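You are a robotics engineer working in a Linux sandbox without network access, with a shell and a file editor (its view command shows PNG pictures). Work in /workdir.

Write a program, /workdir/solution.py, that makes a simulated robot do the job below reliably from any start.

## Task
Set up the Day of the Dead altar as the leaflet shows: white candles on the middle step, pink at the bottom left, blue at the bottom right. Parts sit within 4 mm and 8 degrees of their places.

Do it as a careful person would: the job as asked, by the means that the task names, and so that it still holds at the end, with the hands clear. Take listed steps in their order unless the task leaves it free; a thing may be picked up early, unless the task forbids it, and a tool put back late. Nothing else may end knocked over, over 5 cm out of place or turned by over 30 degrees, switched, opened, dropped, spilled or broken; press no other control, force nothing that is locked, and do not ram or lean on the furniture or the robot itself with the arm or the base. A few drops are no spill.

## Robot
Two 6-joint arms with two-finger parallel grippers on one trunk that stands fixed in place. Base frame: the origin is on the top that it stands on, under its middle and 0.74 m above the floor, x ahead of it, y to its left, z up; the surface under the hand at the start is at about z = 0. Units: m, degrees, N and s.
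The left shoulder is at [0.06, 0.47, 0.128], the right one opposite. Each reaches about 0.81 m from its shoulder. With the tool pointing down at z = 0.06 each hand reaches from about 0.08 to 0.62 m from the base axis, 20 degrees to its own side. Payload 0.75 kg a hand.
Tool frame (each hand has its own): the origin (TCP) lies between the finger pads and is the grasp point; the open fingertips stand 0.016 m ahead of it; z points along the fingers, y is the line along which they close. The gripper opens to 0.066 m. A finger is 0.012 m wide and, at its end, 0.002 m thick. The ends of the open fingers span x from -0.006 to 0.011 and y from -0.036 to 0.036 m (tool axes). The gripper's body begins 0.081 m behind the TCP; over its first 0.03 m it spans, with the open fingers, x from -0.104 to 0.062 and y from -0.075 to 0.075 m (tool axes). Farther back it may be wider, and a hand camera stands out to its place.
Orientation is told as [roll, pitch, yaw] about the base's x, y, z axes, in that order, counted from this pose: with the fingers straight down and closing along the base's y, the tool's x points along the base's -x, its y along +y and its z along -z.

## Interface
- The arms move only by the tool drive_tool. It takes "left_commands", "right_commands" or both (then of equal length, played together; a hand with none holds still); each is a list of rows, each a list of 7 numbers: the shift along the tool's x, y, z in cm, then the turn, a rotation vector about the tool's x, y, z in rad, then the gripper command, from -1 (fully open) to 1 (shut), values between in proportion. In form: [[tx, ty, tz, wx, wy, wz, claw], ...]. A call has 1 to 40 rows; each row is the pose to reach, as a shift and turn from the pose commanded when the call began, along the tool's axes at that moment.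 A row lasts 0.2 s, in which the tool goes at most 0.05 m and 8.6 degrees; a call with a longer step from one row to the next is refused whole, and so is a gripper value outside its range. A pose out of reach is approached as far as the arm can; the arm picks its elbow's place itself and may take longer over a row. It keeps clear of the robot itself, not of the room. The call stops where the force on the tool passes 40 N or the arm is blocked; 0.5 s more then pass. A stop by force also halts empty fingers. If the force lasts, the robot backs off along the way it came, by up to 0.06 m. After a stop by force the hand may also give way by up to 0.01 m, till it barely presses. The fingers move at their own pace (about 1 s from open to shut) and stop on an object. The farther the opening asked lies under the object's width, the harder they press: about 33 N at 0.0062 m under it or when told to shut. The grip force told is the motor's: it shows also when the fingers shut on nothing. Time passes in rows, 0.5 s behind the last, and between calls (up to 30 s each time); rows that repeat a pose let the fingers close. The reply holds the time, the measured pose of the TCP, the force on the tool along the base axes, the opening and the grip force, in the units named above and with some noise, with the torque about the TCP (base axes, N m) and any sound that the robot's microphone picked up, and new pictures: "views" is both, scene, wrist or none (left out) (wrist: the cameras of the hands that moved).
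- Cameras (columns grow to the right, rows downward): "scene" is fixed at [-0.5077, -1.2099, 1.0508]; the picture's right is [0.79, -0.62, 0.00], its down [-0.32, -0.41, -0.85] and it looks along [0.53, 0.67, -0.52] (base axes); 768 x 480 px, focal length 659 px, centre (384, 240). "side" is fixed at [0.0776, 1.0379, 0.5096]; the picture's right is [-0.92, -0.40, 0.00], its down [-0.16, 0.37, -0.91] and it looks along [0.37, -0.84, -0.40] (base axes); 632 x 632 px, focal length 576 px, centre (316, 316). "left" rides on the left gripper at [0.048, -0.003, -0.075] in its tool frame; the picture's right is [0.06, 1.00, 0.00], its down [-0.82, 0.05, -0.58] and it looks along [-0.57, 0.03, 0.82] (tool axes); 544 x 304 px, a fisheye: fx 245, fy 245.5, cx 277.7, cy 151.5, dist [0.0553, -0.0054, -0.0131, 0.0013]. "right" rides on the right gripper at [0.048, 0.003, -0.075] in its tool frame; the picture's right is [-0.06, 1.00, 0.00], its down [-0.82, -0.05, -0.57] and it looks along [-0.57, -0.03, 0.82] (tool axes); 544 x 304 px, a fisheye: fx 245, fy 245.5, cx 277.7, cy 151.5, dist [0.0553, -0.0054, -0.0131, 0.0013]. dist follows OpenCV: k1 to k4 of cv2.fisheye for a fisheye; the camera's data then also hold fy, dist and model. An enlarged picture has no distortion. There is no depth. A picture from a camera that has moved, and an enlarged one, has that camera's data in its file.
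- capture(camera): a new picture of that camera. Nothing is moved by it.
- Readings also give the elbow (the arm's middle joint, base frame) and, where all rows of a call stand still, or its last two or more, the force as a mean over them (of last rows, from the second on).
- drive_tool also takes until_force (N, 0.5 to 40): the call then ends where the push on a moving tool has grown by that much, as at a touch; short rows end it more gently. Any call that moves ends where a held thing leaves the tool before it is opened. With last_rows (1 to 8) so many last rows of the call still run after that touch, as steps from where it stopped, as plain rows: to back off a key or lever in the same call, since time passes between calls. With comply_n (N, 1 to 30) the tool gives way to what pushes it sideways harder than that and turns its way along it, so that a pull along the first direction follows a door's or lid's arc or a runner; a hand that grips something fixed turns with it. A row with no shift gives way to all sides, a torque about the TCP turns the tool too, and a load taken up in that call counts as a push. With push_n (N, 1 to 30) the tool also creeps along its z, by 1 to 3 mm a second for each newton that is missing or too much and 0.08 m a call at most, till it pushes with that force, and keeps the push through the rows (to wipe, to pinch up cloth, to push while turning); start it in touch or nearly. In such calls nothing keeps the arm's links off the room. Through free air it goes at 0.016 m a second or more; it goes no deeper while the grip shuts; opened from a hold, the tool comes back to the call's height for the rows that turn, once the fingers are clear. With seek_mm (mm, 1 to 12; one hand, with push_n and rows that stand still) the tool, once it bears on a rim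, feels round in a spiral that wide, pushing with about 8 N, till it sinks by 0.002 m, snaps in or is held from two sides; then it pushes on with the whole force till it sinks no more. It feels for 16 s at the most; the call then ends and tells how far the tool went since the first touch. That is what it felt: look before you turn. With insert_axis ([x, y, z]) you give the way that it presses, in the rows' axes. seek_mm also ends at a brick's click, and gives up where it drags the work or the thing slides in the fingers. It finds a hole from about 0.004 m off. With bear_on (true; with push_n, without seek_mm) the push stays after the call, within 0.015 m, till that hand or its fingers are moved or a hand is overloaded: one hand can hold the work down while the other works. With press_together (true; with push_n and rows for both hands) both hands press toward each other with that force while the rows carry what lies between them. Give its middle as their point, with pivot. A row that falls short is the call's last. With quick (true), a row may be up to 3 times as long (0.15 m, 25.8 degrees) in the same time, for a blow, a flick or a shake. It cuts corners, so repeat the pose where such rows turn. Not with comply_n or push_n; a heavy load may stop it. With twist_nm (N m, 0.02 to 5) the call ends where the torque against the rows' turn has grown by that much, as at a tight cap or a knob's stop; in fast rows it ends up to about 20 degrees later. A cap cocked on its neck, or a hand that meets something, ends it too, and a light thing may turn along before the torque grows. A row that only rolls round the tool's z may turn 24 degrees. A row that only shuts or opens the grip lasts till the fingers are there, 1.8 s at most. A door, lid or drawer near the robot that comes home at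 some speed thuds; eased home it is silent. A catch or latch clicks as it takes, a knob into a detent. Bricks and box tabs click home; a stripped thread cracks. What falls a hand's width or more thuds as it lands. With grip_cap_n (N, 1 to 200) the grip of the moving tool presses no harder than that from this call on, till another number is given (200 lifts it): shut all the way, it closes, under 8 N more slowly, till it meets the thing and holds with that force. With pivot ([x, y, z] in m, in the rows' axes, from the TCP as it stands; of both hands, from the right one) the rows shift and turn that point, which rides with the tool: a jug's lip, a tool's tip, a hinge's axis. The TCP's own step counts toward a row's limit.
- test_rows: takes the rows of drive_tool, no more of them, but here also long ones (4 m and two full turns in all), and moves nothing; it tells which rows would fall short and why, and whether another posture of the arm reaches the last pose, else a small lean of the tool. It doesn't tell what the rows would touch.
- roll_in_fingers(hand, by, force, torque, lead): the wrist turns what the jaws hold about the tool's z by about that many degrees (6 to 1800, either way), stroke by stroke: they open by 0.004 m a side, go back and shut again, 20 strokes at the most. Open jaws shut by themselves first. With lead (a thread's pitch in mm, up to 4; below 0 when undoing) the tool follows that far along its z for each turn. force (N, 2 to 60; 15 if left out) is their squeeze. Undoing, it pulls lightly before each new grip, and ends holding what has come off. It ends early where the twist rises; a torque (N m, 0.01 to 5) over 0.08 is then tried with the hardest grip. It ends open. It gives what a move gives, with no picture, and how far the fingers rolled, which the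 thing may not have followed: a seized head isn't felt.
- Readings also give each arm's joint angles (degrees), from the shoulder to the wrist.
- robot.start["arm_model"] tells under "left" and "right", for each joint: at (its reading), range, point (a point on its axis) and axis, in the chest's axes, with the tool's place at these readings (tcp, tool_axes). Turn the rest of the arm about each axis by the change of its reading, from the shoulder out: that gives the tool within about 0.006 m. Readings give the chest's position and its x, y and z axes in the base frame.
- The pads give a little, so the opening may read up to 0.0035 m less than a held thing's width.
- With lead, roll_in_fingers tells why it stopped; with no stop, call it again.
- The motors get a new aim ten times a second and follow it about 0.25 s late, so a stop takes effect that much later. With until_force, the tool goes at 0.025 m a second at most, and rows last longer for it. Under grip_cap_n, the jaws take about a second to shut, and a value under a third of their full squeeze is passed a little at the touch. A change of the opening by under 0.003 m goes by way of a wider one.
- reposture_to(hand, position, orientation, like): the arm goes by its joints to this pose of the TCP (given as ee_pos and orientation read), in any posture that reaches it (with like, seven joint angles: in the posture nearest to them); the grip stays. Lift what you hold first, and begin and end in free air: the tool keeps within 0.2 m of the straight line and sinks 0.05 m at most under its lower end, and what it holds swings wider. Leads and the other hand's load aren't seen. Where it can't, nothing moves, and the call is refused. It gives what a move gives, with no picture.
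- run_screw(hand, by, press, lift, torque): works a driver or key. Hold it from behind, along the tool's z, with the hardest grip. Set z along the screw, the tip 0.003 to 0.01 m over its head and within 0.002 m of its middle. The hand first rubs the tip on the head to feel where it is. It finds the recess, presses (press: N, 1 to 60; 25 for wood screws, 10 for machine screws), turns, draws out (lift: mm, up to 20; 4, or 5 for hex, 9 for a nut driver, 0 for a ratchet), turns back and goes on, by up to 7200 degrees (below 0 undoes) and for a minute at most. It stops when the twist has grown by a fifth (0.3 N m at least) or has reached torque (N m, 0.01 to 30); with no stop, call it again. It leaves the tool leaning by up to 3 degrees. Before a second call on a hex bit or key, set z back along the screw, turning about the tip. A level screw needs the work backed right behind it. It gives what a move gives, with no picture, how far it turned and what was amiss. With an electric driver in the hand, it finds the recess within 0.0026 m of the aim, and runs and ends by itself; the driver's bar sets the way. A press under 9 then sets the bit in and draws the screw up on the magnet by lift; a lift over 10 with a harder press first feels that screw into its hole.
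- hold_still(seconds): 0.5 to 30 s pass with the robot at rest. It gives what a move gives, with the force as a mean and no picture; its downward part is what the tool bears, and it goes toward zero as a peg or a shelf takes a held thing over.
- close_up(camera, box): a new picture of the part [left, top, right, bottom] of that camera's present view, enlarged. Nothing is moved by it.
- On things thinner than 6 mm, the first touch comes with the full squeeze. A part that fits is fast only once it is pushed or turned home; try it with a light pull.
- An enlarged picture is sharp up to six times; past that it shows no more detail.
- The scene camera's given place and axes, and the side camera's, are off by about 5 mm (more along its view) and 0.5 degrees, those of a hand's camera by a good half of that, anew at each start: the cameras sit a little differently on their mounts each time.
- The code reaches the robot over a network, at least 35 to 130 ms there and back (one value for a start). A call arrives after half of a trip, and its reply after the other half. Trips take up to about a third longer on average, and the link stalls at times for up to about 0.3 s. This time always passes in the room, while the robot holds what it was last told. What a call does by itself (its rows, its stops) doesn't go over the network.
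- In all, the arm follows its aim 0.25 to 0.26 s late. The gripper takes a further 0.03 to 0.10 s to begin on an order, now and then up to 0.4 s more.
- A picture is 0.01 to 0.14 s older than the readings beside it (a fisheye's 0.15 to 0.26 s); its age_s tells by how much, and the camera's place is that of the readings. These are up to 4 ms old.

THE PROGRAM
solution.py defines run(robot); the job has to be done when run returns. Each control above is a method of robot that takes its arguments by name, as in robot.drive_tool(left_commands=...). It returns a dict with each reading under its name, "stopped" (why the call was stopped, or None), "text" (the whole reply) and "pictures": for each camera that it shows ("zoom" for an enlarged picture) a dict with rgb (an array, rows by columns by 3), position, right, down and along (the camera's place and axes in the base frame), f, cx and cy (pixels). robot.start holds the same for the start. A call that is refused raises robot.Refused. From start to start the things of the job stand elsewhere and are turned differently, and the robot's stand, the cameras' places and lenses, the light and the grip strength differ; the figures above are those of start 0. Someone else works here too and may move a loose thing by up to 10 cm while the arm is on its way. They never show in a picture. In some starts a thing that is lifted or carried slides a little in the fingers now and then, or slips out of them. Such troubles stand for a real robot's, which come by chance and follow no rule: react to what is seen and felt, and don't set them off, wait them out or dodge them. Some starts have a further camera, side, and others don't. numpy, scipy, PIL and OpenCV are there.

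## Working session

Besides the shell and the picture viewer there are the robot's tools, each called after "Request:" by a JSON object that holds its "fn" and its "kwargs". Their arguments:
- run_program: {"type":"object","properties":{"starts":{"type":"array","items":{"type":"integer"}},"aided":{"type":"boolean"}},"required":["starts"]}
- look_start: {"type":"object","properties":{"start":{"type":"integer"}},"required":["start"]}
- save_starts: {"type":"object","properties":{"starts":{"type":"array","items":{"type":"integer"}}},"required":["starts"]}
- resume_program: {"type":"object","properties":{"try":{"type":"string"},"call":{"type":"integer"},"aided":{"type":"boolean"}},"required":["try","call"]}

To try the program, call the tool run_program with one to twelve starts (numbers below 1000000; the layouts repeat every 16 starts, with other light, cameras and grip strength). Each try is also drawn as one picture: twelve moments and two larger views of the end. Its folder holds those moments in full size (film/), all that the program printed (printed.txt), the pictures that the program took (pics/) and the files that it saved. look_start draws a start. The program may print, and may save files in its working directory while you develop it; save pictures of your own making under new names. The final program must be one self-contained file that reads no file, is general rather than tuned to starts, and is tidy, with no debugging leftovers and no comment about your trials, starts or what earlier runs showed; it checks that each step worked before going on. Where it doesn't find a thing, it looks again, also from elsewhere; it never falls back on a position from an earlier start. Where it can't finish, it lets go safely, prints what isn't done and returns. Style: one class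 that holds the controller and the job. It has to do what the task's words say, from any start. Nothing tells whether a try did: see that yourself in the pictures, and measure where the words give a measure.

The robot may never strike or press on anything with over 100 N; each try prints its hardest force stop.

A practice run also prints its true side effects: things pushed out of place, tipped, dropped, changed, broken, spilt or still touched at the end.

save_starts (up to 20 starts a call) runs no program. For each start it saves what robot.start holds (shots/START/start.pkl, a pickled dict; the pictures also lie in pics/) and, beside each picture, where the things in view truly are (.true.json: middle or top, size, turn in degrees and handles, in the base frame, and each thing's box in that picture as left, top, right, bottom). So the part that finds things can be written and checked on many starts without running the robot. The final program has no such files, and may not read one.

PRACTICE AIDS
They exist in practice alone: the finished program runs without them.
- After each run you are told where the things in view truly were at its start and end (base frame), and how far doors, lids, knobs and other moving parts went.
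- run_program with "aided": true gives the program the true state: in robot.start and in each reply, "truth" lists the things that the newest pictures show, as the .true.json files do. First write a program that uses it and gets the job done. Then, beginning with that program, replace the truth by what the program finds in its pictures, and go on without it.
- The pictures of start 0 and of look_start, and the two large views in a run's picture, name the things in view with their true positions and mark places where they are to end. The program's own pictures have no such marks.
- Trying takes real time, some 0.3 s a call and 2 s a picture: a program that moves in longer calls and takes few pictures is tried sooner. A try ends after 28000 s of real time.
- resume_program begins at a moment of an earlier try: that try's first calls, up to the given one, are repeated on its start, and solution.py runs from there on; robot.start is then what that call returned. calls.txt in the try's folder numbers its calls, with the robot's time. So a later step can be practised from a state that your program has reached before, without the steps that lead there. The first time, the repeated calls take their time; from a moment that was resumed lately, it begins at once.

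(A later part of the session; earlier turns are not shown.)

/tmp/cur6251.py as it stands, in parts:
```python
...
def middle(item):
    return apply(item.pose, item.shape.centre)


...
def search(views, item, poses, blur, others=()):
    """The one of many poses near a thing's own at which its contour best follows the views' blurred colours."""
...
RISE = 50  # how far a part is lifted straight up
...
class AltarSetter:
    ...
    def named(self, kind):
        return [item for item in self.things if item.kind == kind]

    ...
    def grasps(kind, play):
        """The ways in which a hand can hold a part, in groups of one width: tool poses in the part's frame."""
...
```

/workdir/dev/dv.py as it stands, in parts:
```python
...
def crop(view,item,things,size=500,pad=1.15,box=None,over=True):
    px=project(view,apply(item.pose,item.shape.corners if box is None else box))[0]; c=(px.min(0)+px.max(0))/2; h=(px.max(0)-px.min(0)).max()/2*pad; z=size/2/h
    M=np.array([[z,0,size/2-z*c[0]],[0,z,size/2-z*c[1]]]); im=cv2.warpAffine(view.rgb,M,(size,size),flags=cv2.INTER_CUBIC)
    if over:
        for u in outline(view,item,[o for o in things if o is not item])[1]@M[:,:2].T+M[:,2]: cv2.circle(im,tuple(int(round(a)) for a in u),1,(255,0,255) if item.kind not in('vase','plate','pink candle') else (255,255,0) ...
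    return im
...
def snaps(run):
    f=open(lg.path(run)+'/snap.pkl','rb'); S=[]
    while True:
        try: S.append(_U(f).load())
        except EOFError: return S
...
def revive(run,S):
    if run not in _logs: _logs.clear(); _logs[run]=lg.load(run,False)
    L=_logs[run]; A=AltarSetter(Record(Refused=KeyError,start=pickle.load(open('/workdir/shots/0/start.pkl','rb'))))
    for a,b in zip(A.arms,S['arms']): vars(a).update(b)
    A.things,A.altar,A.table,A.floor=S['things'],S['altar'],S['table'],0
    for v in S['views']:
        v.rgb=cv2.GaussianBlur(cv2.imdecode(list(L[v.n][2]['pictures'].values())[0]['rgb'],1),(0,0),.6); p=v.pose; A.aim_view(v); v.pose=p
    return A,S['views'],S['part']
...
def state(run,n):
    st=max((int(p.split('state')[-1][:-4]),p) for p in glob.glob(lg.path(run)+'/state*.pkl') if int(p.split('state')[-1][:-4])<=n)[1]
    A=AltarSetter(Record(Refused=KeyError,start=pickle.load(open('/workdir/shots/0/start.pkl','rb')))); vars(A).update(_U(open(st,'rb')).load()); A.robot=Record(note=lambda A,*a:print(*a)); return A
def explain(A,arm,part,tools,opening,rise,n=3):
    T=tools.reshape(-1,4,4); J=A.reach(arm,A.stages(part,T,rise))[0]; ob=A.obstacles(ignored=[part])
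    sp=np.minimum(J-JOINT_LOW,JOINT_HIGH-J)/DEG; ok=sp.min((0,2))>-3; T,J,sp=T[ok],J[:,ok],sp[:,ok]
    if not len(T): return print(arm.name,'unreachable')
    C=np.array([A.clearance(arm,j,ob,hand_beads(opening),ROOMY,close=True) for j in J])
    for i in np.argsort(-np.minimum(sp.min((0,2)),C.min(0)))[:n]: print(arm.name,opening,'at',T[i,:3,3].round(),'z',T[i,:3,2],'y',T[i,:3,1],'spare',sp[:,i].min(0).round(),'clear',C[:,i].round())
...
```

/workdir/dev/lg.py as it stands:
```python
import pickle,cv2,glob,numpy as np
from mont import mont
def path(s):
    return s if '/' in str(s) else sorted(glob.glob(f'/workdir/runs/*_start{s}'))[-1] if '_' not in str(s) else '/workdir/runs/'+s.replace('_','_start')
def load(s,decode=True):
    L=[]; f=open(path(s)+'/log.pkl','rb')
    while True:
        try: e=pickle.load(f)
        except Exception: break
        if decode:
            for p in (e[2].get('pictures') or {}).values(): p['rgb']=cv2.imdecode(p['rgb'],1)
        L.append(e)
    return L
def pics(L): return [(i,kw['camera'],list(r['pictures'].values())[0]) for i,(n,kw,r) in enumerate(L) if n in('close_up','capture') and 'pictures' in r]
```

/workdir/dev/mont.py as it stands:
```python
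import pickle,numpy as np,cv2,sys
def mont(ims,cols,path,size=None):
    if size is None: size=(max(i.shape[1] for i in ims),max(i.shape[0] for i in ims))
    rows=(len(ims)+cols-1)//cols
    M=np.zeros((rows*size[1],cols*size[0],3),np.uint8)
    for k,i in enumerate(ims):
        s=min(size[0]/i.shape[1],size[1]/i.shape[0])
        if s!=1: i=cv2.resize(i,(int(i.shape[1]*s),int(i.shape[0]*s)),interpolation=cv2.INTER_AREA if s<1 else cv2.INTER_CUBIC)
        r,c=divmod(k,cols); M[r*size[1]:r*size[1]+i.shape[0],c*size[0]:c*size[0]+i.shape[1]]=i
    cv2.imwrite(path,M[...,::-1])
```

Request:
{"fn": "run_program", "kwargs": {"starts": [32,45,38,36,37,33,40,39], "aided": true}}

```text
start 32: the program ran to its end; ended at 1065 s after 415 calls; force stops 0; side effects: none; picture: runs/017_start32/film.png
truly, at the start (base frame, m): wooden cross middle [0.46, -0.274, 0.084], turned -62.0 degrees; clay candlestick middle [0.356, 0.316, 0.022], turned 100.0 degrees; altar candle middle [0.359, -0.242, 0.052], turned -62.0 degrees; clay candlestick middle [0.117, 0.228, 0.022], turned 128.0 degrees; altar candle middle [0.405, -0.331, 0.052], turned -62.0 degrees; clay candlestick middle [0.297, 0.457, 0.022], turned -173.0 degrees; altar candle middle [0.429, -0.375, 0.052], turned -62.0 degrees; clay candlestick middle [0.198, 0.293, 0.022], turned 178.0 degrees; altar candle middle [0.382, -0.286, 0.052], turned -62.0 degrees; bud vase middle [0.293, 0.538, 0.029], turned 17.0 degrees; paper marigold middle [0.536, -0.383, 0.013], turned 163.0 degrees; bud vase middle [0.406, 0.502, 0.029], turned -172.0 degrees; paper marigold middle [0.666, -0.046, 0.014], turned 90.0 degrees; cane arch middle [0.507, 0.428, 0.117], turned -91.0 degrees; vine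 ring middle [0.6, 0.126, 0.008], turned 144.0 degrees; gourd bowl middle [0.212, -0.315, 0.021], turned 22.0 degrees
truly, at the end (base frame, m): wooden cross middle [0.46, 0.07, 0.136], turned 90.0 degrees; clay candlestick middle [0.375, 0.166, 0.081], turned 57.0 degrees; altar candle middle [0.375, 0.166, 0.127], turned 45.0 degrees; clay candlestick middle [0.28, 0.205, 0.049], turned 159.0 degrees; altar candle middle [0.375, -0.025, 0.127], turned 46.0 degrees; clay candlestick middle [0.375, -0.025, 0.081], turned -9.0 degrees; altar candle middle [0.281, 0.205, 0.095], turned -103.0 degrees; clay candlestick middle [0.28, -0.065, 0.049], turned 147.0 degrees; altar candle middle [0.28, -0.065, 0.095], turned -33.0 degrees; bud vase middle [0.453, 0.139, 0.12], turned 106.0 degrees; paper marigold middle [0.452, 0.138, 0.157], turned 176.0 degrees; bud vase middle [0.453, -0.001, 0.12], turned -83.0 degrees; paper marigold middle [0.452, -0.002, 0.157], turned 75.0 degrees; cane arch middle [0.49, 0.07, 0.169], turned -90.0 degrees; vine ring middle [0.375, 0.071, 0.067], turned -158.0 degrees; gourd bowl middle [0.375, 0.071, 0.088], turned 135.0 degrees
The altar is set up.
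real 1027 cpu 87

start 45: the program ran to its end; ended at 1392 s after 497 calls; force stops 0; side effects: none; picture: runs/017_start45/film.png
truly, at the start (base frame, m): wooden cross middle [0.408, -0.155, 0.084], turned -78.0 degrees; clay candlestick middle [0.209, 0.077, 0.022], turned 18.0 degrees; altar candle middle [0.319, -0.098, 0.052], turned -78.0 degrees; clay candlestick middle [0.194, 0.334, 0.022], turned 38.0 degrees; altar candle middle [0.34, -0.196, 0.052], turned -78.0 degrees; clay candlestick middle [0.566, 0.143, 0.022], turned 45.0 degrees; altar candle middle [0.351, -0.245, 0.052], turned -78.0 degrees; clay candlestick middle [0.399, 0.355, 0.022], turned 152.0 degrees; altar candle middle [0.329, -0.147, 0.052], turned -78.0 degrees; bud vase middle [0.182, 0.559, 0.029], turned 18.0 degrees; paper marigold middle [0.513, -0.167, 0.014], turned -4.0 degrees; bud vase middle [0.334, 0.479, 0.029], turned -40.0 degrees; paper marigold middle [0.618, -0.063, 0.014], turned -112.0 degrees; cane arch middle [0.526, 0.47, 0.117], turned -90.0 degrees; vine ring middle [0.232, 0.424, 0.008], turned 86.0 degrees; gourd bowl middle [0.119, -0.038, 0.021], turned -85.0 degrees
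truly, at the end (base frame, m): wooden cross middle [0.461, 0.12, 0.136], turned 90.0 degrees; clay candlestick middle [0.375, 0.024, 0.081], turned 7.0 degrees; altar candle middle [0.376, 0.214, 0.127], turned -54.0 degrees; clay candlestick middle [0.28, 0.254, 0.049], turned 37.0 degrees; altar candle middle [0.375, 0.024, 0.127], turned -102.0 degrees; clay candlestick middle [0.28, -0.016, 0.049], turned 120.0 degrees; altar candle middle [0.28, 0.254, 0.095], turned -135.0 degrees; clay candlestick middle [0.376, 0.214, 0.081], turned 15.0 degrees; altar candle middle [0.28, -0.015, 0.095], turned -66.0 degrees; bud vase middle [0.451, 0.189, 0.12], turned -179.0 degrees; paper marigold middle [0.451, 0.189, 0.157], turned 157.0 degrees; bud vase middle [0.452, 0.05, 0.12], turned 94.0 degrees; paper marigold middle [0.452, 0.05, 0.157], turned 118.0 degrees; cane arch middle [0.49, 0.12, 0.169], turned -90.0 degrees; vine ring middle [0.375, 0.121, 0.067], turned 13.0 degrees; gourd bowl middle [0.375, 0.122, 0.088], turned 166.0 degrees
Setback: things have been moved
Setback: things have been moved
The altar is set up.
real 1317 cpu 104

start 38: the program ran to its end; ended at 1268 s after 493 calls; force stops 0; side effects: none; picture: runs/017_start38/film.png
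truly, at the start (base frame, m): wooden cross middle [0.445, -0.205, 0.084], turned -90.0 degrees; clay candlestick middle [0.272, 0.311, 0.022], turned -108.0 degrees; altar candle middle [0.37, -0.13, 0.052], turned -90.0 degrees; clay candlestick middle [0.061, 0.229, 0.022], turned 111.0 degrees; altar candle middle [0.37, -0.23, 0.052], turned -90.0 degrees; clay candlestick middle [0.493, 0.129, 0.022], turned -88.0 degrees; altar candle middle [0.37, -0.28, 0.052], turned -90.0 degrees; clay candlestick middle [0.268, 0.415, 0.022], turned -34.0 degrees; altar candle middle [0.37, -0.18, 0.052], turned -90.0 degrees; bud vase middle [0.276, 0.489, 0.029], turned -106.0 degrees; paper marigold middle [0.577, 0.039, 0.013], turned 144.0 degrees; bud vase middle [0.349, 0.352, 0.029], turned -18.0 degrees; paper marigold middle [0.632, -0.229, 0.014], turned 61.0 degrees; cane arch middle [0.45, 0.466, 0.117], turned -91.0 degrees; vine ring middle [0.511, 0.206, 0.008], turned -88.0 degrees; gourd bowl middle [0.197, -0.238, 0.021], turned 176.0 degrees
truly, at the end (base frame, m): wooden cross middle [0.41, 0.12, 0.136], turned 90.0 degrees; clay candlestick middle [0.325, 0.024, 0.081], turned -63.0 degrees; altar candle middle [0.326, 0.215, 0.127], turned -109.0 degrees; clay candlestick middle [0.231, 0.255, 0.049], turned 152.0 degrees; altar candle middle [0.325, 0.024, 0.127], turned -106.0 degrees; clay candlestick middle [0.326, 0.214, 0.081], turned -67.0 degrees; altar candle middle [0.231, 0.256, 0.095], turned -135.0 degrees; clay candlestick middle [0.231, -0.015, 0.049], turned -97.0 degrees; altar candle middle [0.231, -0.014, 0.095], turned -61.0 degrees; bud vase middle [0.402, 0.188, 0.12], turned -1.0 degrees; paper marigold middle [0.403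, 0.188, 0.157], turned 121.0 degrees; bud vase middle [0.402, 0.05, 0.12], turned 89.0 degrees; paper marigold middle [0.401, 0.05, 0.157], turned 8.0 degrees; cane arch middle [0.44, 0.119, 0.169], turned -90.0 degrees; vine ring middle [0.326, 0.121, 0.067], turned 78.0 degrees; gourd bowl middle [0.326, 0.121, 0.088], turned -99.0 degrees
Setback: things have been moved
The altar is set up.
real 1184 cpu 95

start 36: the program ran to its end; ended at 1217 s after 474 calls; force stops 0; side effects: none; picture: runs/017_start36/film.png
truly, at the start (base frame, m): wooden cross middle [0.495, -0.205, 0.084], turned -90.0 degrees; clay candlestick middle [0.205, 0.113, 0.022], turned 23.0 degrees; altar candle middle [0.42, -0.129, 0.052], turned -90.0 degrees; clay candlestick middle [0.323, 0.311, 0.022], turned 143.0 degrees; altar candle middle [0.42, -0.23, 0.052], turned -90.0 degrees; clay candlestick middle [0.401, 0.477, 0.022], turned -180.0 degrees; altar candle middle [0.42, -0.28, 0.052], turned -90.0 degrees; clay candlestick middle [0.423, 0.613, 0.022], turned -80.0 degrees; altar candle middle [0.42, -0.18, 0.052], turned -90.0 degrees; bud vase middle [0.292, 0.506, 0.029], turned 89.0 degrees; paper marigold middle [0.446, -0.094, 0.032], turned -150.0 degrees; bud vase middle [0.189, 0.266, 0.029], turned -115.0 degrees; paper marigold middle [0.489, -0.397, 0.014], turned 54.0 degrees; cane arch middle [0.516, 0.443, 0.117], turned -94.0 degrees; vine ring middle [0.326, 0.605, 0.008], turned -36.0 degrees; gourd bowl middle [0.311, -0.339, 0.021], turned -114.0 degrees
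truly, at the end (base frame, m): wooden cross middle [0.46, 0.12, 0.136], turned 90.0 degrees; clay candlestick middle [0.281, 0.254, 0.049], turned 6.0 degrees; altar candle middle [0.376, 0.215, 0.127], turned -106.0 degrees; clay candlestick middle [0.281, -0.015, 0.049], turned 157.0 degrees; altar candle middle [0.374, 0.025, 0.127], turned -107.0 degrees; clay candlestick middle [0.374, 0.025, 0.081], turned 148.0 degrees; altar candle middle [0.281, 0.255, 0.095], turned -137.0 degrees; clay candlestick middle [0.376, 0.216, 0.081], turned -171.0 degrees; altar candle middle [0.281, -0.014, 0.095], turned -74.0 degrees; bud vase middle [0.453, 0.19, 0.12], turned 180.0 degrees; paper marigold middle [0.454, 0.051, 0.157], turned -45.0 degrees; bud vase middle [0.452, 0.051, 0.12], turned -131.0 degrees; paper marigold middle [0.453, 0.19, 0.157], turned 61.0 degrees; cane arch middle [0.49, 0.12, 0.169], turned -90.0 degrees; vine ring middle [0.376, 0.122, 0.067], turned -126.0 degrees; gourd bowl middle [0.376, 0.122, 0.088], turned 106.0 degrees
Setback: the fingers missed the tamal
Setback: the fingers missed the bowl
The altar is set up.
real 1140 cpu 95

start 37: the program ran to its end; ended at 1024 s after 394 calls; force stops 0; side effects: none; picture: runs/017_start37/film.png
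truly, at the start (base frame, m): wooden cross middle [0.575, -0.126, 0.084], turned -96.0 degrees; clay candlestick middle [0.385, 0.576, 0.022], turned 71.0 degrees; altar candle middle [0.507, -0.044, 0.052], turned -96.0 degrees; clay candlestick middle [0.384, 0.43, 0.022], turned 96.0 degrees; altar candle middle [0.497, -0.144, 0.052], turned -96.0 degrees; clay candlestick middle [0.5, 0.275, 0.022], turned 90.0 degrees; altar candle middle [0.492, -0.193, 0.052], turned -96.0 degrees; clay candlestick middle [0.165, 0.363, 0.022], turned -25.0 degrees; altar candle middle [0.502, -0.094, 0.052], turned -96.0 degrees; bud vase middle [0.399, 0.339, 0.029], turned -29.0 degrees; paper marigold middle [0.189, -0.248, 0.014], turned 142.0 degrees; bud vase middle [0.21, 0.524, 0.029], turned 176.0 degrees; paper marigold middle [0.203, -0.127, 0.014], turned 88.0 degrees; cane arch middle [0.482, 0.473, 0.117], turned -87.0 degrees; vine ring middle [0.134, 0.26, 0.008], turned 178.0 degrees; gourd bowl middle [0.31, -0.367, 0.021], turned 169.0 degrees
truly, at the end (base frame, m): wooden cross middle [0.41, 0.12, 0.136], turned 88.0 degrees; clay candlestick middle [0.327, 0.216, 0.081], turned -16.0 degrees; altar candle middle [0.325, 0.026, 0.127], turned -115.0 degrees; clay candlestick middle [0.325, 0.025, 0.081], turned 78.0 degrees; altar candle middle [0.326, 0.216, 0.127], turned -25.0 degrees; clay candlestick middle [0.231, -0.015, 0.049], turned -30.0 degrees; altar candle middle [0.23, 0.256, 0.095], turned -137.0 degrees; clay candlestick middle [0.23, 0.256, 0.049], turned -70.0 degrees; altar candle middle [0.231, -0.015, 0.095], turned -63.0 degrees; bud vase middle [0.402, 0.05, 0.12], turned 94.0 degrees; paper marigold middle [0.402, 0.05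, 0.157], turned 107.0 degrees; bud vase middle [0.402, 0.189, 0.12], turned -79.0 degrees; paper marigold middle [0.402, 0.188, 0.157], turned 108.0 degrees; cane arch middle [0.44, 0.12, 0.169], turned -90.0 degrees; vine ring middle [0.324, 0.121, 0.067], turned 164.0 degrees; gourd bowl middle [0.324, 0.121, 0.088], turned -70.0 degrees
The altar is set up.
real 1055 cpu 94

start 33: the program ran to its end; ended at 1025 s after 426 calls; force stops 0; side effects: none; picture: runs/017_start33/film.png
truly, at the start (base frame, m): wooden cross middle [0.377, -0.361, 0.084], turned -103.0 degrees; clay candlestick middle [0.108, 0.091, 0.022], turned 124.0 degrees; altar candle middle [0.32, -0.272, 0.052], turned -103.0 degrees; clay candlestick middle [0.22, 0.5, 0.022], turned -151.0 degrees; altar candle middle [0.298, -0.369, 0.052], turned -103.0 degrees; clay candlestick middle [0.193, 0.366, 0.022], turned 25.0 degrees; altar candle middle [0.287, -0.418, 0.052], turned -103.0 degrees; clay candlestick middle [0.131, 0.267, 0.022], turned -70.0 degrees; altar candle middle [0.309, -0.32, 0.052], turned -103.0 degrees; bud vase middle [0.041, 0.214, 0.029], turned -98.0 degrees; paper marigold middle [0.51, -0.081, 0.014], turned 84.0 degrees; bud vase middle [0.3, 0.456, 0.029], turned -33.0 degrees; paper marigold middle [0.197, -0.186, 0.027], turned 140.0 degrees; cane arch middle [0.412, 0.345, 0.117], turned -89.0 degrees; vine ring middle [0.309, 0.297, 0.008], turned 109.0 degrees; gourd bowl middle [0.179, -0.329, 0.021], turned 28.0 degrees
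truly, at the end (base frame, m): wooden cross middle [0.36, 0.02, 0.136], turned -90.0 degrees; clay candlestick middle [0.275, -0.074, 0.081], turned 169.0 degrees; altar candle middle [0.276, 0.114, 0.127], turned -111.0 degrees; clay candlestick middle [0.18, -0.115, 0.049], turned -16.0 degrees; altar candle middle [0.275, -0.074, 0.127], turned -103.0 degrees; clay candlestick middle [0.181, 0.155, 0.049], turned -20.0 degrees; altar candle middle [0.181, 0.154, 0.095], turned 46.0 degrees; clay candlestick middle [0.276, 0.114, 0.081], turned -130.0 degrees; altar candle middle [0.18, -0.115, 0.095], turned -64.0 degrees; bud vase middle [0.352, -0.05, 0.12], turned 172.0 degrees; paper marigold middle [0.352, -0.051, 0.157], turned 83.0 degrees; bud vase middle [0.352, 0.09, 0.12], turned 74.0 degrees; paper marigold middle [0.354, 0.09, 0.157], turned -63.0 degrees; cane arch middle [0.39, 0.02, 0.169], turned -90.0 degrees; vine ring middle [0.274, 0.021, 0.067], turned 52.0 degrees; gourd bowl middle [0.274, 0.021, 0.088], turned 136.0 degrees
The altar is set up.
real 1042 cpu 97

start 40: the program ran to its end; ended at 1274 s after 499 calls; force stops 0; side effects: none; picture: runs/017_start40/film.png
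truly, at the start (base frame, m): wooden cross middle [0.325, -0.227, 0.084], turned -91.0 degrees; clay candlestick middle [0.206, 0.492, 0.022], turned -169.0 degrees; altar candle middle [0.251, -0.151, 0.052], turned -91.0 degrees; clay candlestick middle [-0.052, 0.313, 0.022], turned 155.0 degrees; altar candle middle [0.249, -0.251, 0.052], turned -91.0 degrees; clay candlestick middle [0.408, 0.177, 0.022], turned 48.0 degrees; altar candle middle [0.248, -0.301, 0.052], turned -91.0 degrees; clay candlestick middle [0.268, 0.62, 0.022], turned -179.0 degrees; altar candle middle [0.25, -0.201, 0.052], turned -91.0 degrees; bud vase middle [0.186, 0.6, 0.029], turned 141.0 degrees; paper marigold middle [0.448, -0.203, 0.014], turned -3.0 degrees; bud vase middle [0.134, 0.347, 0.029], turned 178.0 degrees; paper marigold middle [0.488, 0.037, 0.014], turned 86.0 degrees; cane arch middle [0.367, 0.498, 0.117], turned -90.0 degrees; vine ring middle [0.256, 0.411, 0.008], turned -107.0 degrees; gourd bowl middle [0.106, -0.259, 0.021], turned 68.0 degrees
truly, at the end (base frame, m): wooden cross middle [0.31, 0.12, 0.136], turned 90.0 degrees; clay candlestick middle [0.13, 0.255, 0.049], turned 85.0 degrees; altar candle middle [0.226, 0.215, 0.127], turned -73.0 degrees; clay candlestick middle [0.129, -0.014, 0.049], turned -174.0 degrees; altar candle middle [0.225, 0.026, 0.127], turned -76.0 degrees; clay candlestick middle [0.225, 0.026, 0.081], turned -132.0 degrees; altar candle middle [0.13, 0.256, 0.095], turned 32.0 degrees; clay candlestick middle [0.226, 0.215, 0.081], turned 16.0 degrees; altar candle middle [0.13, -0.014, 0.095], turned -76.0 degrees; bud vase middle [0.303, 0.191, 0.12], turned -146.0 degrees; paper marigold middle [0.303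, 0.19, 0.157], turned 63.0 degrees; bud vase middle [0.302, 0.05, 0.12], turned 89.0 degrees; paper marigold middle [0.302, 0.049, 0.157], turned 73.0 degrees; cane arch middle [0.34, 0.12, 0.169], turned -90.0 degrees; vine ring middle [0.224, 0.121, 0.067], turned -177.0 degrees; gourd bowl middle [0.224, 0.121, 0.088], turned -176.0 degrees
Setback: things have been moved
The altar is set up.
real 1290 cpu 112

start 39: the program ran to its end; ended at 1480 s after 598 calls; force stops 0; side effects: none; picture: runs/017_start39/film.png
truly, at the start (base frame, m): wooden cross middle [0.552, -0.365, 0.084], turned -86.0 degrees; clay candlestick middle [0.146, 0.252, 0.022], turned 54.0 degrees; altar candle middle [0.472, -0.295, 0.052], turned -86.0 degrees; clay candlestick middle [0.148, 0.35, 0.022], turned -149.0 degrees; altar candle middle [0.479, -0.395, 0.052], turned -86.0 degrees; clay candlestick middle [0.276, 0.181, 0.022], turned 69.0 degrees; altar candle middle [0.482, -0.445, 0.052], turned -86.0 degrees; clay candlestick middle [0.406, 0.473, 0.022], turned -127.0 degrees; altar candle middle [0.476, -0.345, 0.052], turned -86.0 degrees; bud vase middle [0.062, 0.244, 0.029], turned 23.0 degrees; paper marigold middle [0.562, -0.196, 0.014], turned 176.0 degrees; bud vase middle [0.389, 0.191, 0.029], turned 52.0 degrees; paper marigold middle [0.364, -0.379, 0.014], turned 149.0 degrees; cane arch middle [0.523, 0.322, 0.117], turned -97.0 degrees; vine ring middle [0.641, -0.077, 0.008], turned 155.0 degrees; gourd bowl middle [0.251, -0.347, 0.021], turned -50.0 degrees
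truly, at the end (base frame, m): wooden cross middle [0.46, -0.03, 0.136], turned -90.0 degrees; clay candlestick middle [0.279, 0.105, 0.049], turned 27.0 degrees; altar candle middle [0.377, 0.064, 0.127], turned -12.0 degrees; clay candlestick middle [0.279, -0.164, 0.049], turned 1.0 degrees; altar candle middle [0.375, -0.125, 0.127], turned -103.0 degrees; clay candlestick middle [0.376, 0.064, 0.081], turned 56.0 degrees; altar candle middle [0.279, 0.105, 0.095], turned -55.0 degrees; clay candlestick middle [0.375, -0.125, 0.081], turned -71.0 degrees; altar candle middle [0.28, -0.164, 0.095], turned -41.0 degrees; bud vase middle [0.451, -0.1, 0.12], turned 4.0 degrees; paper marigold middle [0.589, -0.302, 0.014], turned -102.0 degrees; bud vase middle [0.453, 0.04, 0.12], turned 93.0 degrees; paper marigold middle [0.453, 0.041, 0.157], turned 85.0 degrees; cane arch middle [0.65, -0.006, 0.008], turned -117.0 degrees; vine ring middle [0.376, -0.03, 0.067], turned 98.0 degrees; gourd bowl middle [0.376, -0.03, 0.088], turned 47.0 degrees
Setback: the arch did not stay
Setback: the marigold is out of reach
Setback: the marigold is out of reach
Setback: the marigold is out of reach
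Setback: the marigold is out of reach
Not done: arch, marigold
real 1365 cpu 107
```

```bash
cd /workdir/dev; F='credit|presence|seek|recheck|CHECKP'; n=$(grep -m1 'move arch' ../runs/017_start39/notes.txt | cut -d' ' -f1); grep -v -E "$F" ../runs/017_start39/notes.txt | awk -v n=$n '($1>=n && $1<=n+28)' | cut -c1-170; grep -E 'back|move|TROUBLE|SEARCH|seek arch' ../runs/017_start39/notes.txt | cut -c1-140 | head -40
```

```text
58 142 move arch left -19.58 [523.78 322.69 115.35] to [491.4  -29.02  58.  ] tilt 57.20 open 27
61 181    register left 0.86 [-0.24 -0.11 -0.04  0.   -0.04 -0.03]
61 181   before grasp 0.75 [ 0.09 -0.16  0.31] [ 0.06  0.   -0.09] [0.75 0.77 0.75 0.77] arch
62 185   at grasp [-1.78  1.78  1.98 -0.46  0.04 -0.4 ]
63 187   width 9.20 11
66 196    register left 0.84 [ 0.64 -0.26  0.72  0.04  0.01 -0.03]
67 196    register right 0.86 [ 0.48  0.18  0.23  0.07 -0.11  0.02]
67 196   measure 0.79 [ 0.38 -0.34 -0.74  2.13  0.41  0.68] [0.47 0.79 0.81 0.81]
68 200    land [ 1.41 -1.48  2.42 -1.55] [-4.44 -5.58]
69 201    land [ 0.61  0.23 -0.16  0.17] [-1.33 -2.46]
70 202    land [-0.13 -0.14  0.8  -0.18] [-1.33 -2.1 ]
71 203    land [ 0.63 -1.28  1.62 -1.34] [-0.96 -2.46]
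72 204    land [ 0.79 -1.96  0.1  -2.05] [-1.27 -3.5 ]
73 205    land [ 0.45 -1.23 -0.3  -1.31] [-2.24 -3.73]
74 206    land [2.07 0.91 0.85 0.87] [-3.89 -3.94]
75 207    land [0.23 0.88 0.46 0.86] [-4.88 -4.37]
76 208    land [-1.02  0.58 -0.4   0.55] [-5.37 -4.86]
77 210   dipped -1.99 [ 2.45 -2.31 33.9   1.8  -2.31 34.12]
79 212    register left 0.92 [ 0.48 -0.17  0.65 -0.    0.03 -0.06]
80 212    register right 0.88 [ 0.18  0.12  0.22  0.01 -0.07  0.02]
80 212   measure 0.77 [-0.05 -0.19 -0.51  0.29  0.05  0.25] [0.77 0.81 0.81 0.8 ]
81 216    land [ 0.32 -0.9   0.96 -0.96] [ 0.49 -1.08]
82 217    land [ 0.43 -1.01  1.07 -1.07] [ 0.19 -1.38]
83 218    land [ 0.86  0.05 -0.67 -0.01] [-1.28 -2.48]
84 219    land [ 0.49  0.3  -0.85  0.24] [-1.87 -2.89]
85 220    land [1.   1.8  1.73 1.8 ] [-3.13 -2.33]
86 221    land [0.62 1.17 1.36 1.16] [-3.14 -2.7 ]
58 142   seek arch 1 [0.58 0.57]
58 142 move arch left -19.58 [523.78 322.69 115.35] to [491.4  -29.02  58.  ] tilt 57.20 open 27
95 235 TROUBLE RuntimeError('the arch did not stay') 
105 277   seek arch 1 [-0.32 -0.65 -0.68 -0.69]
105 277 SEARCH {'arch': 1, 'marigold': 1}
135 354   seek arch 1 [ 0.   -0.48 -0.65 -0.67]
135 354 SEARCH {'arch': 1}
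166 439   seek arch 1 [ 0.12 -0.65 -0.67 -0.69]
166 439 SEARCH {'arch': 1}
200 549   seek arch 1 [-0.66 -0.67 -0.7 ]
200 549 SEARCH {'arch': 1}
230 630   seek arch 1 [-0.34 -0.69 -0.69 -0.73]
230 630 move cross right -17.63 [ 554.73 -363.49   83.11] to [461.4  -29.09  58.  ] tilt 40.00 open 28
254 678 move vase left -13.68 [389.36 194.04  26.1 ] to [453.22  40.89  91.  ] tilt 20.00 open 60
272 713 move vase right -17.96 [ 62.94 243.82  30.  ] to [453.57 -99.11  91.  ] tilt 40.00 open 60
287 751 move marigold right -19.03 [ 365.63 -379.29   12.72] to [453.22  40.89 103.  ] tilt 70.00 open 25
304 792 TROUBLE RuntimeError('the marigold is out of reach') 
314 834   seek arch 1 [-0.29 -0.33 -0.71]
314 834 TROUBLE RuntimeError('the marigold is out of reach') 
322 859   seek arch 1 [-0.61 -0.66 -0.66]
322 859 TROUBLE RuntimeError('the marigold is out of reach') 
330 890   seek arch 1 [ 0.    0.   -0.69]
330 890 TROUBLE RuntimeError('the marigold is out of reach') 
338 920   seek arch 1 [ 0.    0.   -0.69]
338 920 move ring right -31.60 [642.74 -73.07   8.9 ] to [376.4  -29.31  59.  ] tilt 40.00 open 28
357 964 move bowl right -13.02 [ 253.67 -346.71   21.75] to [376.4  -29.31  67.  ] tilt 7.00 open 22
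373 997 move candlestick left -12.91 [276.87 180.55  22.47] to [376.16  65.69  59.  ] tilt 10.00 open 46
393 1037 move candlestick left -19.01 [405.48 473.46  22.6 ] to [ 376.63 -124.31   59.  ] tilt 30.00 open 46
427 1099 move candlestick right -12.76 [ 375.43 -122.38   82.84] to [ 376.63 -124.31   59.  ] tilt 0.00 open 46
443 1131 move candlestick left -12.86 [146.51 252.22  22.93] to [281.06 105.45  27.  ] tilt 10.00 open 46
461 1167 move candlestick left -17.02 [148.09 349.61  23.62] to [ 281.74 -164.55   27.  ] tilt 40.00 open 46
483 1212 move white candle right -14.70 [ 474.69 -293.76   52.81] to [376.16  65.69  81.  ] tilt 30.00 open 34
499 1253 move white candle right -13.08 [ 481.31 -393.96   53.37] to [ 376.63 -124.31   81.  ] tilt 10.00 open 34
515 1289 move pink candle right -14.58 [ 484.95 -443.65   52.72] to [281.06 105.45  49.  ] tilt 30.00 open 34
531 1330 move blue candle right -12.67 [ 478.12 -343.6    51.79] to [ 281.74 -164.55   49.  ] tilt 0.00 open 34
547 1364 move plate right -23.91 [ 149.28 -151.17   11.37] to [281.4  -29.55  27.  ] tilt 41.03 open 20
570 1408 move tamal left -18.41 [251.74 321.88  12.27] to [281.4  -29.55  37.  ] tilt 30.00 open 50
598 1480   seek arch 1 [ 0.05  0.05 -0.73]
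```

```bash
cd /workdir/dev; F='credit|presence|seek|recheck|CHECKP'; grep -v -E "$F" ../runs/017_start39/notes.txt | awk '($1>=86 && $1<=95)' | cut -c1-170; python - <<'E'
import lg,numpy as np
np.set_printoptions(precision=2,suppress=True,linewidth=200)
L=lg.load('017_39',False)
for i in list(range(75,79))+list(range(88,95)):
    n,kw,r=L[i]
    if n=='drive_tool': print(i,np.array(kw['left_commands'])[-1],r['left_ee_pos'],r['left_orientation'],r['left_joint angles'],r['left_wrist_force'],r['left_width'],[l for l in r['text'].split('\n') if 'sound' in l])
E
grep -h -A40 'move arch' ../runs/01[467]_*/notes.txt | awk '/move arch/{f=1;n=0} f&&/land/{n++; l=$0} f&&/dipped/{print n, l, "|", $0; n=0} /placed/{f=0}' | sed 's/  */ /g' | cut -c1-150
```

```text
86 221    land [0.62 1.17 1.36 1.16] [-3.14 -2.7 ]
87 222    land [0.53 0.54 1.29 0.52] [-3.15 -3.08]
88 223    land [1.35 0.05 0.64 0.01] [-2.96 -3.43]
89 224    land [ 2.82 -1.28  1.56 -1.35] [-2.8  -4.19]
90 226   dipped -7.61 [-0.3   0.25 26.69  0.76  0.23 30.09]
91 229   lowered [-1.48  0.84 -8.82 -1.87  0.83 -6.87]
94 235    register left 0.94 [ 0.17 -0.08  0.42  0.02  0.02 -0.03]
95 235    register right 0.79 [ 0.1   0.16 -0.   -0.   -0.03  0.06]
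95 235   placed 0.06 [-0.06 -0.33 -0.05] [ 0.35 -0.61  0.9 ] [0.06 0.07 0.07 0.1 ] arch
95 235 TROUBLE RuntimeError('the arch did not stay') 
75 [-0.07 -0.06 -0.01  0.   -0.   -0.    1.  ] [0.4926, -0.026, 0.3126] [-49.6, 27.5, 60.2] [48.1, 30.4, 0.0, 46.0, 3.5, 48.8, 120.3] [1.9, -1.8, -1.0] 0.009 []
76 [-0.04  0.02  0.02 -0.   -0.    0.    1.  ] [0.4929, -0.0257, 0.3131] [-49.8, 27.4, 60.2] [48.1, 30.4, 0.0, 46.0, 3.3, 48.7, 120.3] [4.6, -4.3, 0.2] 0.009 []
77 [-1.22  1.73  2.42 -0.04 -0.03 -0.    1.  ] [0.4953, -0.0279, 0.306] [-49.4, 27.4, 60.4] [48.1, 31.1, 0.0, 45.9, 3.4, 48.3, 120.3] [-3.8, 4.6, 0.9] 0.009 []
78 [ 1.35 -1.74 -4.8   0.03  0.02  0.    1.  ] [0.482, -0.014, 0.3296] [-48.9, 27.3, 60.7] [48.2, 27.3, 0.0, 47.4, 3.1, 51.0, 120.7] [9.4, -9.4, 4.8] 0.009 []
88 [ 0.02 -0.01 -0.01  0.   -0.    0.    1.  ] [0.4916, -0.0263, 0.3109] [-49.2, 27.4, 60.2] [48.2, 30.6, 0.0, 45.8, 3.6, 49.2, 120.0] [2.9, -4.8, 0.9] 0.0078 []
89 [-0.03 -0.09 -0.03  0.    0.   -0.    1.  ] [0.4911, -0.0258, 0.3112] [-48.9, 27.3, 60.2] [48.2, 30.6, 0.0, 45.6, 3.7, 49.6, 120.0] [-1.4, 1.7, -4.5] 0.0078 []
90 [-1.09  1.55  2.21 -0.04 -0.02 -0.    1.  ] [0.4943, -0.0285, 0.3001] [-48.4, 27.0, 60.5] [48.1, 31.6, 0.0, 45.7, 3.7, 49.0, 119.8] [-1.4, 1.7, -0.6] 0.0078 []
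91 [-1.    1.76  0.55  0.03  0.02 -0.    1.  ] [0.4932, -0.0263, 0.2638] [-48.4, 27.4, 60.9] [48.1, 29.2, 0.0, 56.9, 4.1, 40.1, 119.6] [8.3, -10.4, 2.9] 0.0078 []
92 [-0.5   0.5   0.9  -0.02 -0.01 -0.01  0.25] [0.4926, -0.0268, 0.2628] [-48.3, 27.7, 60.9] [48.1, 29.2, 0.0, 57.1, 4.5, 40.0, 119.6] [2.9, -3.7, 1.2] 0.0248 []
93 [ 1.43 -1.96 -5.88 -0.01 -0.   -0.    0.25] [0.4709, 0.0023, 0.3209] [-48.2, 27.5, 61.1] [47.8, 21.7, 0.0, 57.9, 4.0, 46.7, 120.0] [-5.8, 7.5, -4.4] 0.0248 []
9 76 202 land [-0.77 0.25 -0.73 0.21] [-6.79 -6.24] | 77 204 dipped -7.03 [ 0.82 0.65 27.39 1.01 0.63 30.55]
9 97 247 land [-0.84 -1.55 -1.61 -1.7 ] [-6.39 -6.76] | 98 249 dipped -9.74 [-1.14 0.6 23.18 0.12 0.51 29.35]
9 95 243 land [-0.12 -0.53 -0.61 -0.48] [-7.06 -7.33] | 96 245 dipped -1.62 [ 3.52 -1.65 34.66 4.35 -1.64 34.11]
9 108 259 land [-0.99 1.73 -0.35 1.78] [-6.6 -6.95] | 109 261 dipped -1.62 [ 4.91 -2.92 34.37 5.25 -2.92 34.38]
5 117 272 land [-0.39 -0.4 0.19 -0.32] [-4.08 -2.51] | 118 274 dipped -3.10 [ 2.97 -0.79 33.37 4.54 -0.78 32.43]
9 75 197 land [-0.66 1.61 -0.6 1.6 ] [-5.61 -4.54] | 76 199 dipped -11.94 [ 0.64 -0.15 21.82 0.94 -0.19 26.3 ]
9 101 258 land [1.53 0.36 0.6 0.4 ] [-6.94 -7.52] | 102 260 dipped -0.79 [ 1.17 -2.92 35.3 2.8 -2.93 35.11]
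9 114 275 land [0.66 0.79 1.56 0.83] [-8. -8.67] | 115 277 dipped -1.21 [ 2.15 -3.17 34.9 1.7 -3.16 34.67]
9 95 249 land [-1.26 -0.07 -0.23 -0.11] [-5.87 -5. ] | 96 251 dipped -7.44 [ 0.04 0.83 26.63 -0.62 0.79 30.5 ]
9 94 260 land [-0.09 0.6 -0.16 0.63] [-5.12 -5.84] | 95 262 dipped -8.91 [-0.99 0.99 28.96 0.04 1.01 25.21]
3 71 201 land [ 0.13 0.13 -0.05 0.19] [-5.27 -5.6 ] | 72 203 dipped -9.22 [-1.65 0.92 29.24 -1.02 0.97 24.32]
3 124 305 land [ 0.37 -0.22 -0.2 -0.11] [-6.29 -5.73] | 125 307 dipped -9.95 [ 1.71 2.25 28.76 3.61 2.3 23.35]
9 75 191 land [2.75 1.49 1.89 1.46] [-3.83 -3.56] | 76 193 dipped -2.28 [-2.63 -2.97 33.39 -1.62 -2.96 34.06]
8 88 211 land [ 0.25 -0.08 0.04 -0.13] [-4.99 -5.12] | 89 213 dipped -9.91 [-0.34 1.52 24.18 -0.58 1.49 28. ]
9 112 268 land [2.34 1.23 1.79 1.22] [-5.21 -4.2 ] | 113 270 dipped -3.17 [ 2.19 -0.32 32.53 0.03 -0.34 33.13]
9 76 202 land [-1.91 -0.69 -1.81 -0.75] [-4.19 -4.87] | 77 204 dipped -9.40 [-0.72 0.4 24.88 -0.38 0.37 28.31]
9 76 197 land [-0.16 -0.65 1.15 -0.53] [-3.44 -1.74] | 77 199 dipped -11.34 [-0.06 0.73 27.52 -1.86 0.79 21.79]
9 98 242 land [-1.21 -1.93 -2.19 -1.87] [-3.51 -2.72] | 99 244 dipped -10.00 [-0.54 2.75 28.22 0.85 2.8 23.78]
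9 75 203 land [-0.89 0.49 -0.94 0.52] [-6.66 -7.51] | 76 205 dipped -10.32 [ 1.69 0.59 27.52 2.64 0.62 23.84]
8 74 202 land [ 0.38 0.44 -0.08 0.33] [-8.02 -7.88] | 75 204 dipped -1.63 [ 2.9 -3.27 33.54 3.83 -3.28 35.2 ]
6 84 215 land [-0.2 -0.2 -0.22 -0.3 ] [-4.77 -5.02] | 85 217 dipped -1.22 [-0.22 -2.02 33.74 1.76 -2.05 35.82]
2 90 224 land [-0.26 0.38 -0.5 0.29] [-2.01 -2.91] | 91 226 dipped -9.86 [ 3.06 3.11 23.17 1.97 3.04 29.1 ]
9 116 323 land [ 0.53 -0.33 0.14 -0.29] [-7.59 -8.55] | 117 325 dipped -7.54 [ 0.93 -0. 30.13 0.83 0.02 26.79]
3 70 200 land [-0.56 -0.12 -0.44 -0.07] [-4.2 -4.4] | 71 202 dipped -11.97 [-2.62 2.49 27.23 -1.51 2.58 20.83]
9 116 316 land [ 0.56 -0.07 0.71 -0.13] [-6.07 -5.68] | 117 318 dipped -8.64 [-1.67 0.61 25.1 -1.72 0.57 29.63]
9 76 208 land [-1.02 0.58 -0.4 0.55] [-5.37 -4.86] | 77 210 dipped -1.99 [ 2.45 -2.31 33.9 1.8 -2.31 34.12]
9 89 224 land [ 2.82 -1.28 1.56 -1.35] [-2.8 -4.19] | 90 226 dipped -7.61 [-0.3 0.25 26.69 0.76 0.23 30.09]
5 71 196 land [ 0. 0.02 0.34 -0.03] [-5.8 -4.53] | 72 198 dipped -7.86 [ 0.29 1.16 25.57 -0.22 1.11 30.71]
5 93 280 land [ 0.04 -0.16 0.15 -0.1 ] [-6.28 -5.95] | 94 282 dipped -1.90 [ 2.48 -0.44 34.87 3.55 -0.43 33.34]
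1 98 289 land [ 0.31 0.1 -0.54 0.14] [-4.74 -4.31] | 99 291 dipped -12.71 [-2.72 1.53 26.12 -2.27 1.6 20.47]
```

```bash
cd /workdir/dev; cat > dp.py <<'E'
import glob,re,sys,numpy as np
np.set_printoptions(precision=1,suppress=True,linewidth=220)
D={}
for f in sum([glob.glob(f'/workdir/runs/{r}_*/notes.txt') for r in sys.argv[1:]],[]):
    k=None; cur=None; n=0
    for l in open(f):
        m=re.search(r'\d (move|deliver) (.*?) (left|right)',l)
        if m: k=m[2].split()[-1]; n=0
        if ' land ' in l: n+=1; h=[float(x) for x in l.split('[')[-1].strip(']\n').split()]
        m=re.search(r'dipped (\S+)',l)
        if m: cur=[float(m[1]),np.nan,0,n,max(h)]; D.setdefault(k,[]).append(cur); n=0
        m=re.search(r'lowered \[(.*)\]',l)
        if m: cur[1]=float(m[1].split()[2])
        if 'placed' in l and cur: cur[2]=1
for k,v in D.items():
    v=np.array(v); ok=v[:,2]==1
    print(k,len(v),'ok dip',np.percentile(v[ok,0],[0,50,90,100]),'low',np.nanpercentile(v[ok,1],[0,5,50,100]) if np.isfinite(v[:,1]).any() else '','nudges',v[:,3].mean().round(1),'hover',np.percentile(v[:,4],[0,50,90,100]),'\n    fails',[(a,b) for a,b in v[~ok,:2].round(1).tolist()])
E
python dp.py 014 016 017
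```

```text
cross 23 ok dip [-17.4  -8.7  -6.9  -2.4] low [-1.1 -1.  -0.3  1.5] nudges 5.4 hover [-6.1 -3.5 -1.7 -0.4] 
    fails []
vase 46 ok dip [-4.3 -2.7 -2.3 -1.3] low  nudges 4.3 hover [-12.4  -2.6  -1.4   1.3] 
    fails [(-1.7, nan)]
marigold 59 ok dip [-14.5  -8.4  -3.2  -2.2] low [-6.9 -3.8  0.2  2.3] nudges 2.3 hover [-6.6 -3.2 -1.6  5.4] 
    fails []
candlestick 94 ok dip [-4.5 -2.  -1.4 -0.8] low  nudges 5.3 hover [-6.6 -3.9 -1.9  1.5] 
    fails [(-0.9, nan), (0.7, nan), (-2.2, nan), (1.5, nan), (2.9, nan)]
candle 86 ok dip [-18.6  -9.8  -6.4  -1.4] low [-0.1  0.1  0.7  1.9] nudges 2.2 hover [-10.5  -4.6  -2.4   4.5] 
    fails []
plate 25 ok dip [-3.8 -2.7 -2.1 -1.8] low  nudges 5.6 hover [-5.  -3.2 -1.8 -1.3] 
    fails []
tamal 24 ok dip [-9.5 -5.5 -4.  -2.5] low  nudges 3.2 hover [-5.6 -4.2 -3.  -2.8] 
    fails []
arch 31 ok dip [-12.7  -9.3  -3.6  -2.5] low [-8.8 -2.3 -1.6 -0.5] nudges 7.4 hover [-8.  -5.  -2.7 -1.7] 
    fails [(-1.6, nan), (-1.6, nan), (-0.8, nan), (-1.2, nan), (-2.3, 30.7), (-1.6, nan), (-1.2, nan), (-2.0, nan), (-1.9, nan)]
ring 30 ok dip [-6.8 -3.9 -1.4 -0.1] low  nudges 3.9 hover [-6.2 -4.1 -2.6 -0.8] 
    fails [(-0.1, nan), (-0.1, nan), (0.1, nan), (0.6, nan)]
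bowl 28 ok dip [-6.7 -5.2 -4.3 -3.2] low [-1.4 -1.3 -0.4 -0.2] nudges 2.7 hover [-10.5  -4.2  -2.2  -1. ] 
    fails []
```

```bash
cd /workdir/dev; python - <<'E'
from dv import *
A=state('017_39',314)
print([(t.kind,middle(t).round().tolist()) for t in A.things if t.kind in('leaflet','block','marigold')])
p=[t for t in A.named('marigold') if t.pose[2,2]<.5][0]; print(p.pose)
for g in A.grasps('marigold',8): explain(A,A.arms[1],p,p.pose@g.tools,g.opening,RISE,2)
S=[S for S in snaps('017_39') if S['n']==314 and S['part'].kind=='marigold'][-1]; B,V,q=revive('017_39',S)
ims=[crop(v,q,B.things,400,3) for v in V[-2:]]
L=lg.load('017_39',False)
ims+=[cv2.imdecode(L[i][2]['pictures']['zoom']['rgb'],1) for i in range(128,136) if L[i][0]=='close_up'][-2:]
mont(ims,4,'/tmp/a.png',(440,440))
E
```

```text
[('block', [514.0, -367.0, 17.0]), ('leaflet', [662.0, 352.0, 133.0]), ('marigold', [455.0, 42.0, 157.0]), ('marigold', [584.0, -303.0, 13.0])]
[[   0.06    0.97    0.25  570.33]
 [  -0.18    0.26   -0.95 -251.61]
 [  -0.98    0.01    0.19    2.92]
 [   0.      0.      0.      1.  ]]
right 17 at [ 590. -316.   24.] z [-0.23 -0.08 -0.97] y [ 0.95  0.2  -0.24] spare [104.   2.  -2. 150.   6.  69.] clear [-2. -2. 16. 16.  1. 16. 16.]
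right 17 at [ 588. -311.   23.] z [-0.23 -0.08 -0.97] y [-0.95 -0.2   0.24] spare [103.   2.  -2. 150.   6.  77.] clear [-3. -2. 16. 16.  1. 16. 16.]
right 17 at [ 587. -306.   22.] z [-0.29  0.26 -0.92] y [-0.95 -0.2   0.24] spare [109.   3.  -2. 130.   7.  76.] clear [-1.  6. 16. 16.  6. 16. 16.]
right 17 at [ 588. -311.   21.] z [-0.29  0.26 -0.92] y [ 0.95  0.2  -0.24] spare [110.   3.  -2. 130.   7.  68.] clear [-1.  7. 16. 16.  8. 16. 16.]
right 17 at [ 583. -293.   19.] z [-0.15 -0.41 -0.9 ] y [-0.95 -0.2   0.24] spare [ 94.   0.  -2. 130.   5.  78.] clear [-2. -3. 14. 16. -1. 16. 16.]
right 17 at [ 585. -298.   21.] z [-0.15 -0.41 -0.9 ] y [ 0.95  0.2  -0.24] spare [ 94.   0.  -2. 130.   5.  67.] clear [-3. -4. 14. 16. -0. 16. 16.]
right 17 at [ 583. -292.   19.] z [-0.31  0.42 -0.85] y [-0.95 -0.2   0.24] spare [111.   2.  -2. 120.   9.  75.] clear [-3. 13. 16. 16. -2. 16. 16.]
right 17 at [ 584. -296.   18.] z [-0.29  0.26 -0.92] y [ 0.95  0.2  -0.24] spare [108.   2.  -2. 130.   8.  66.] clear [-4.  3. 16. 16. -3. 16. 16.]
```

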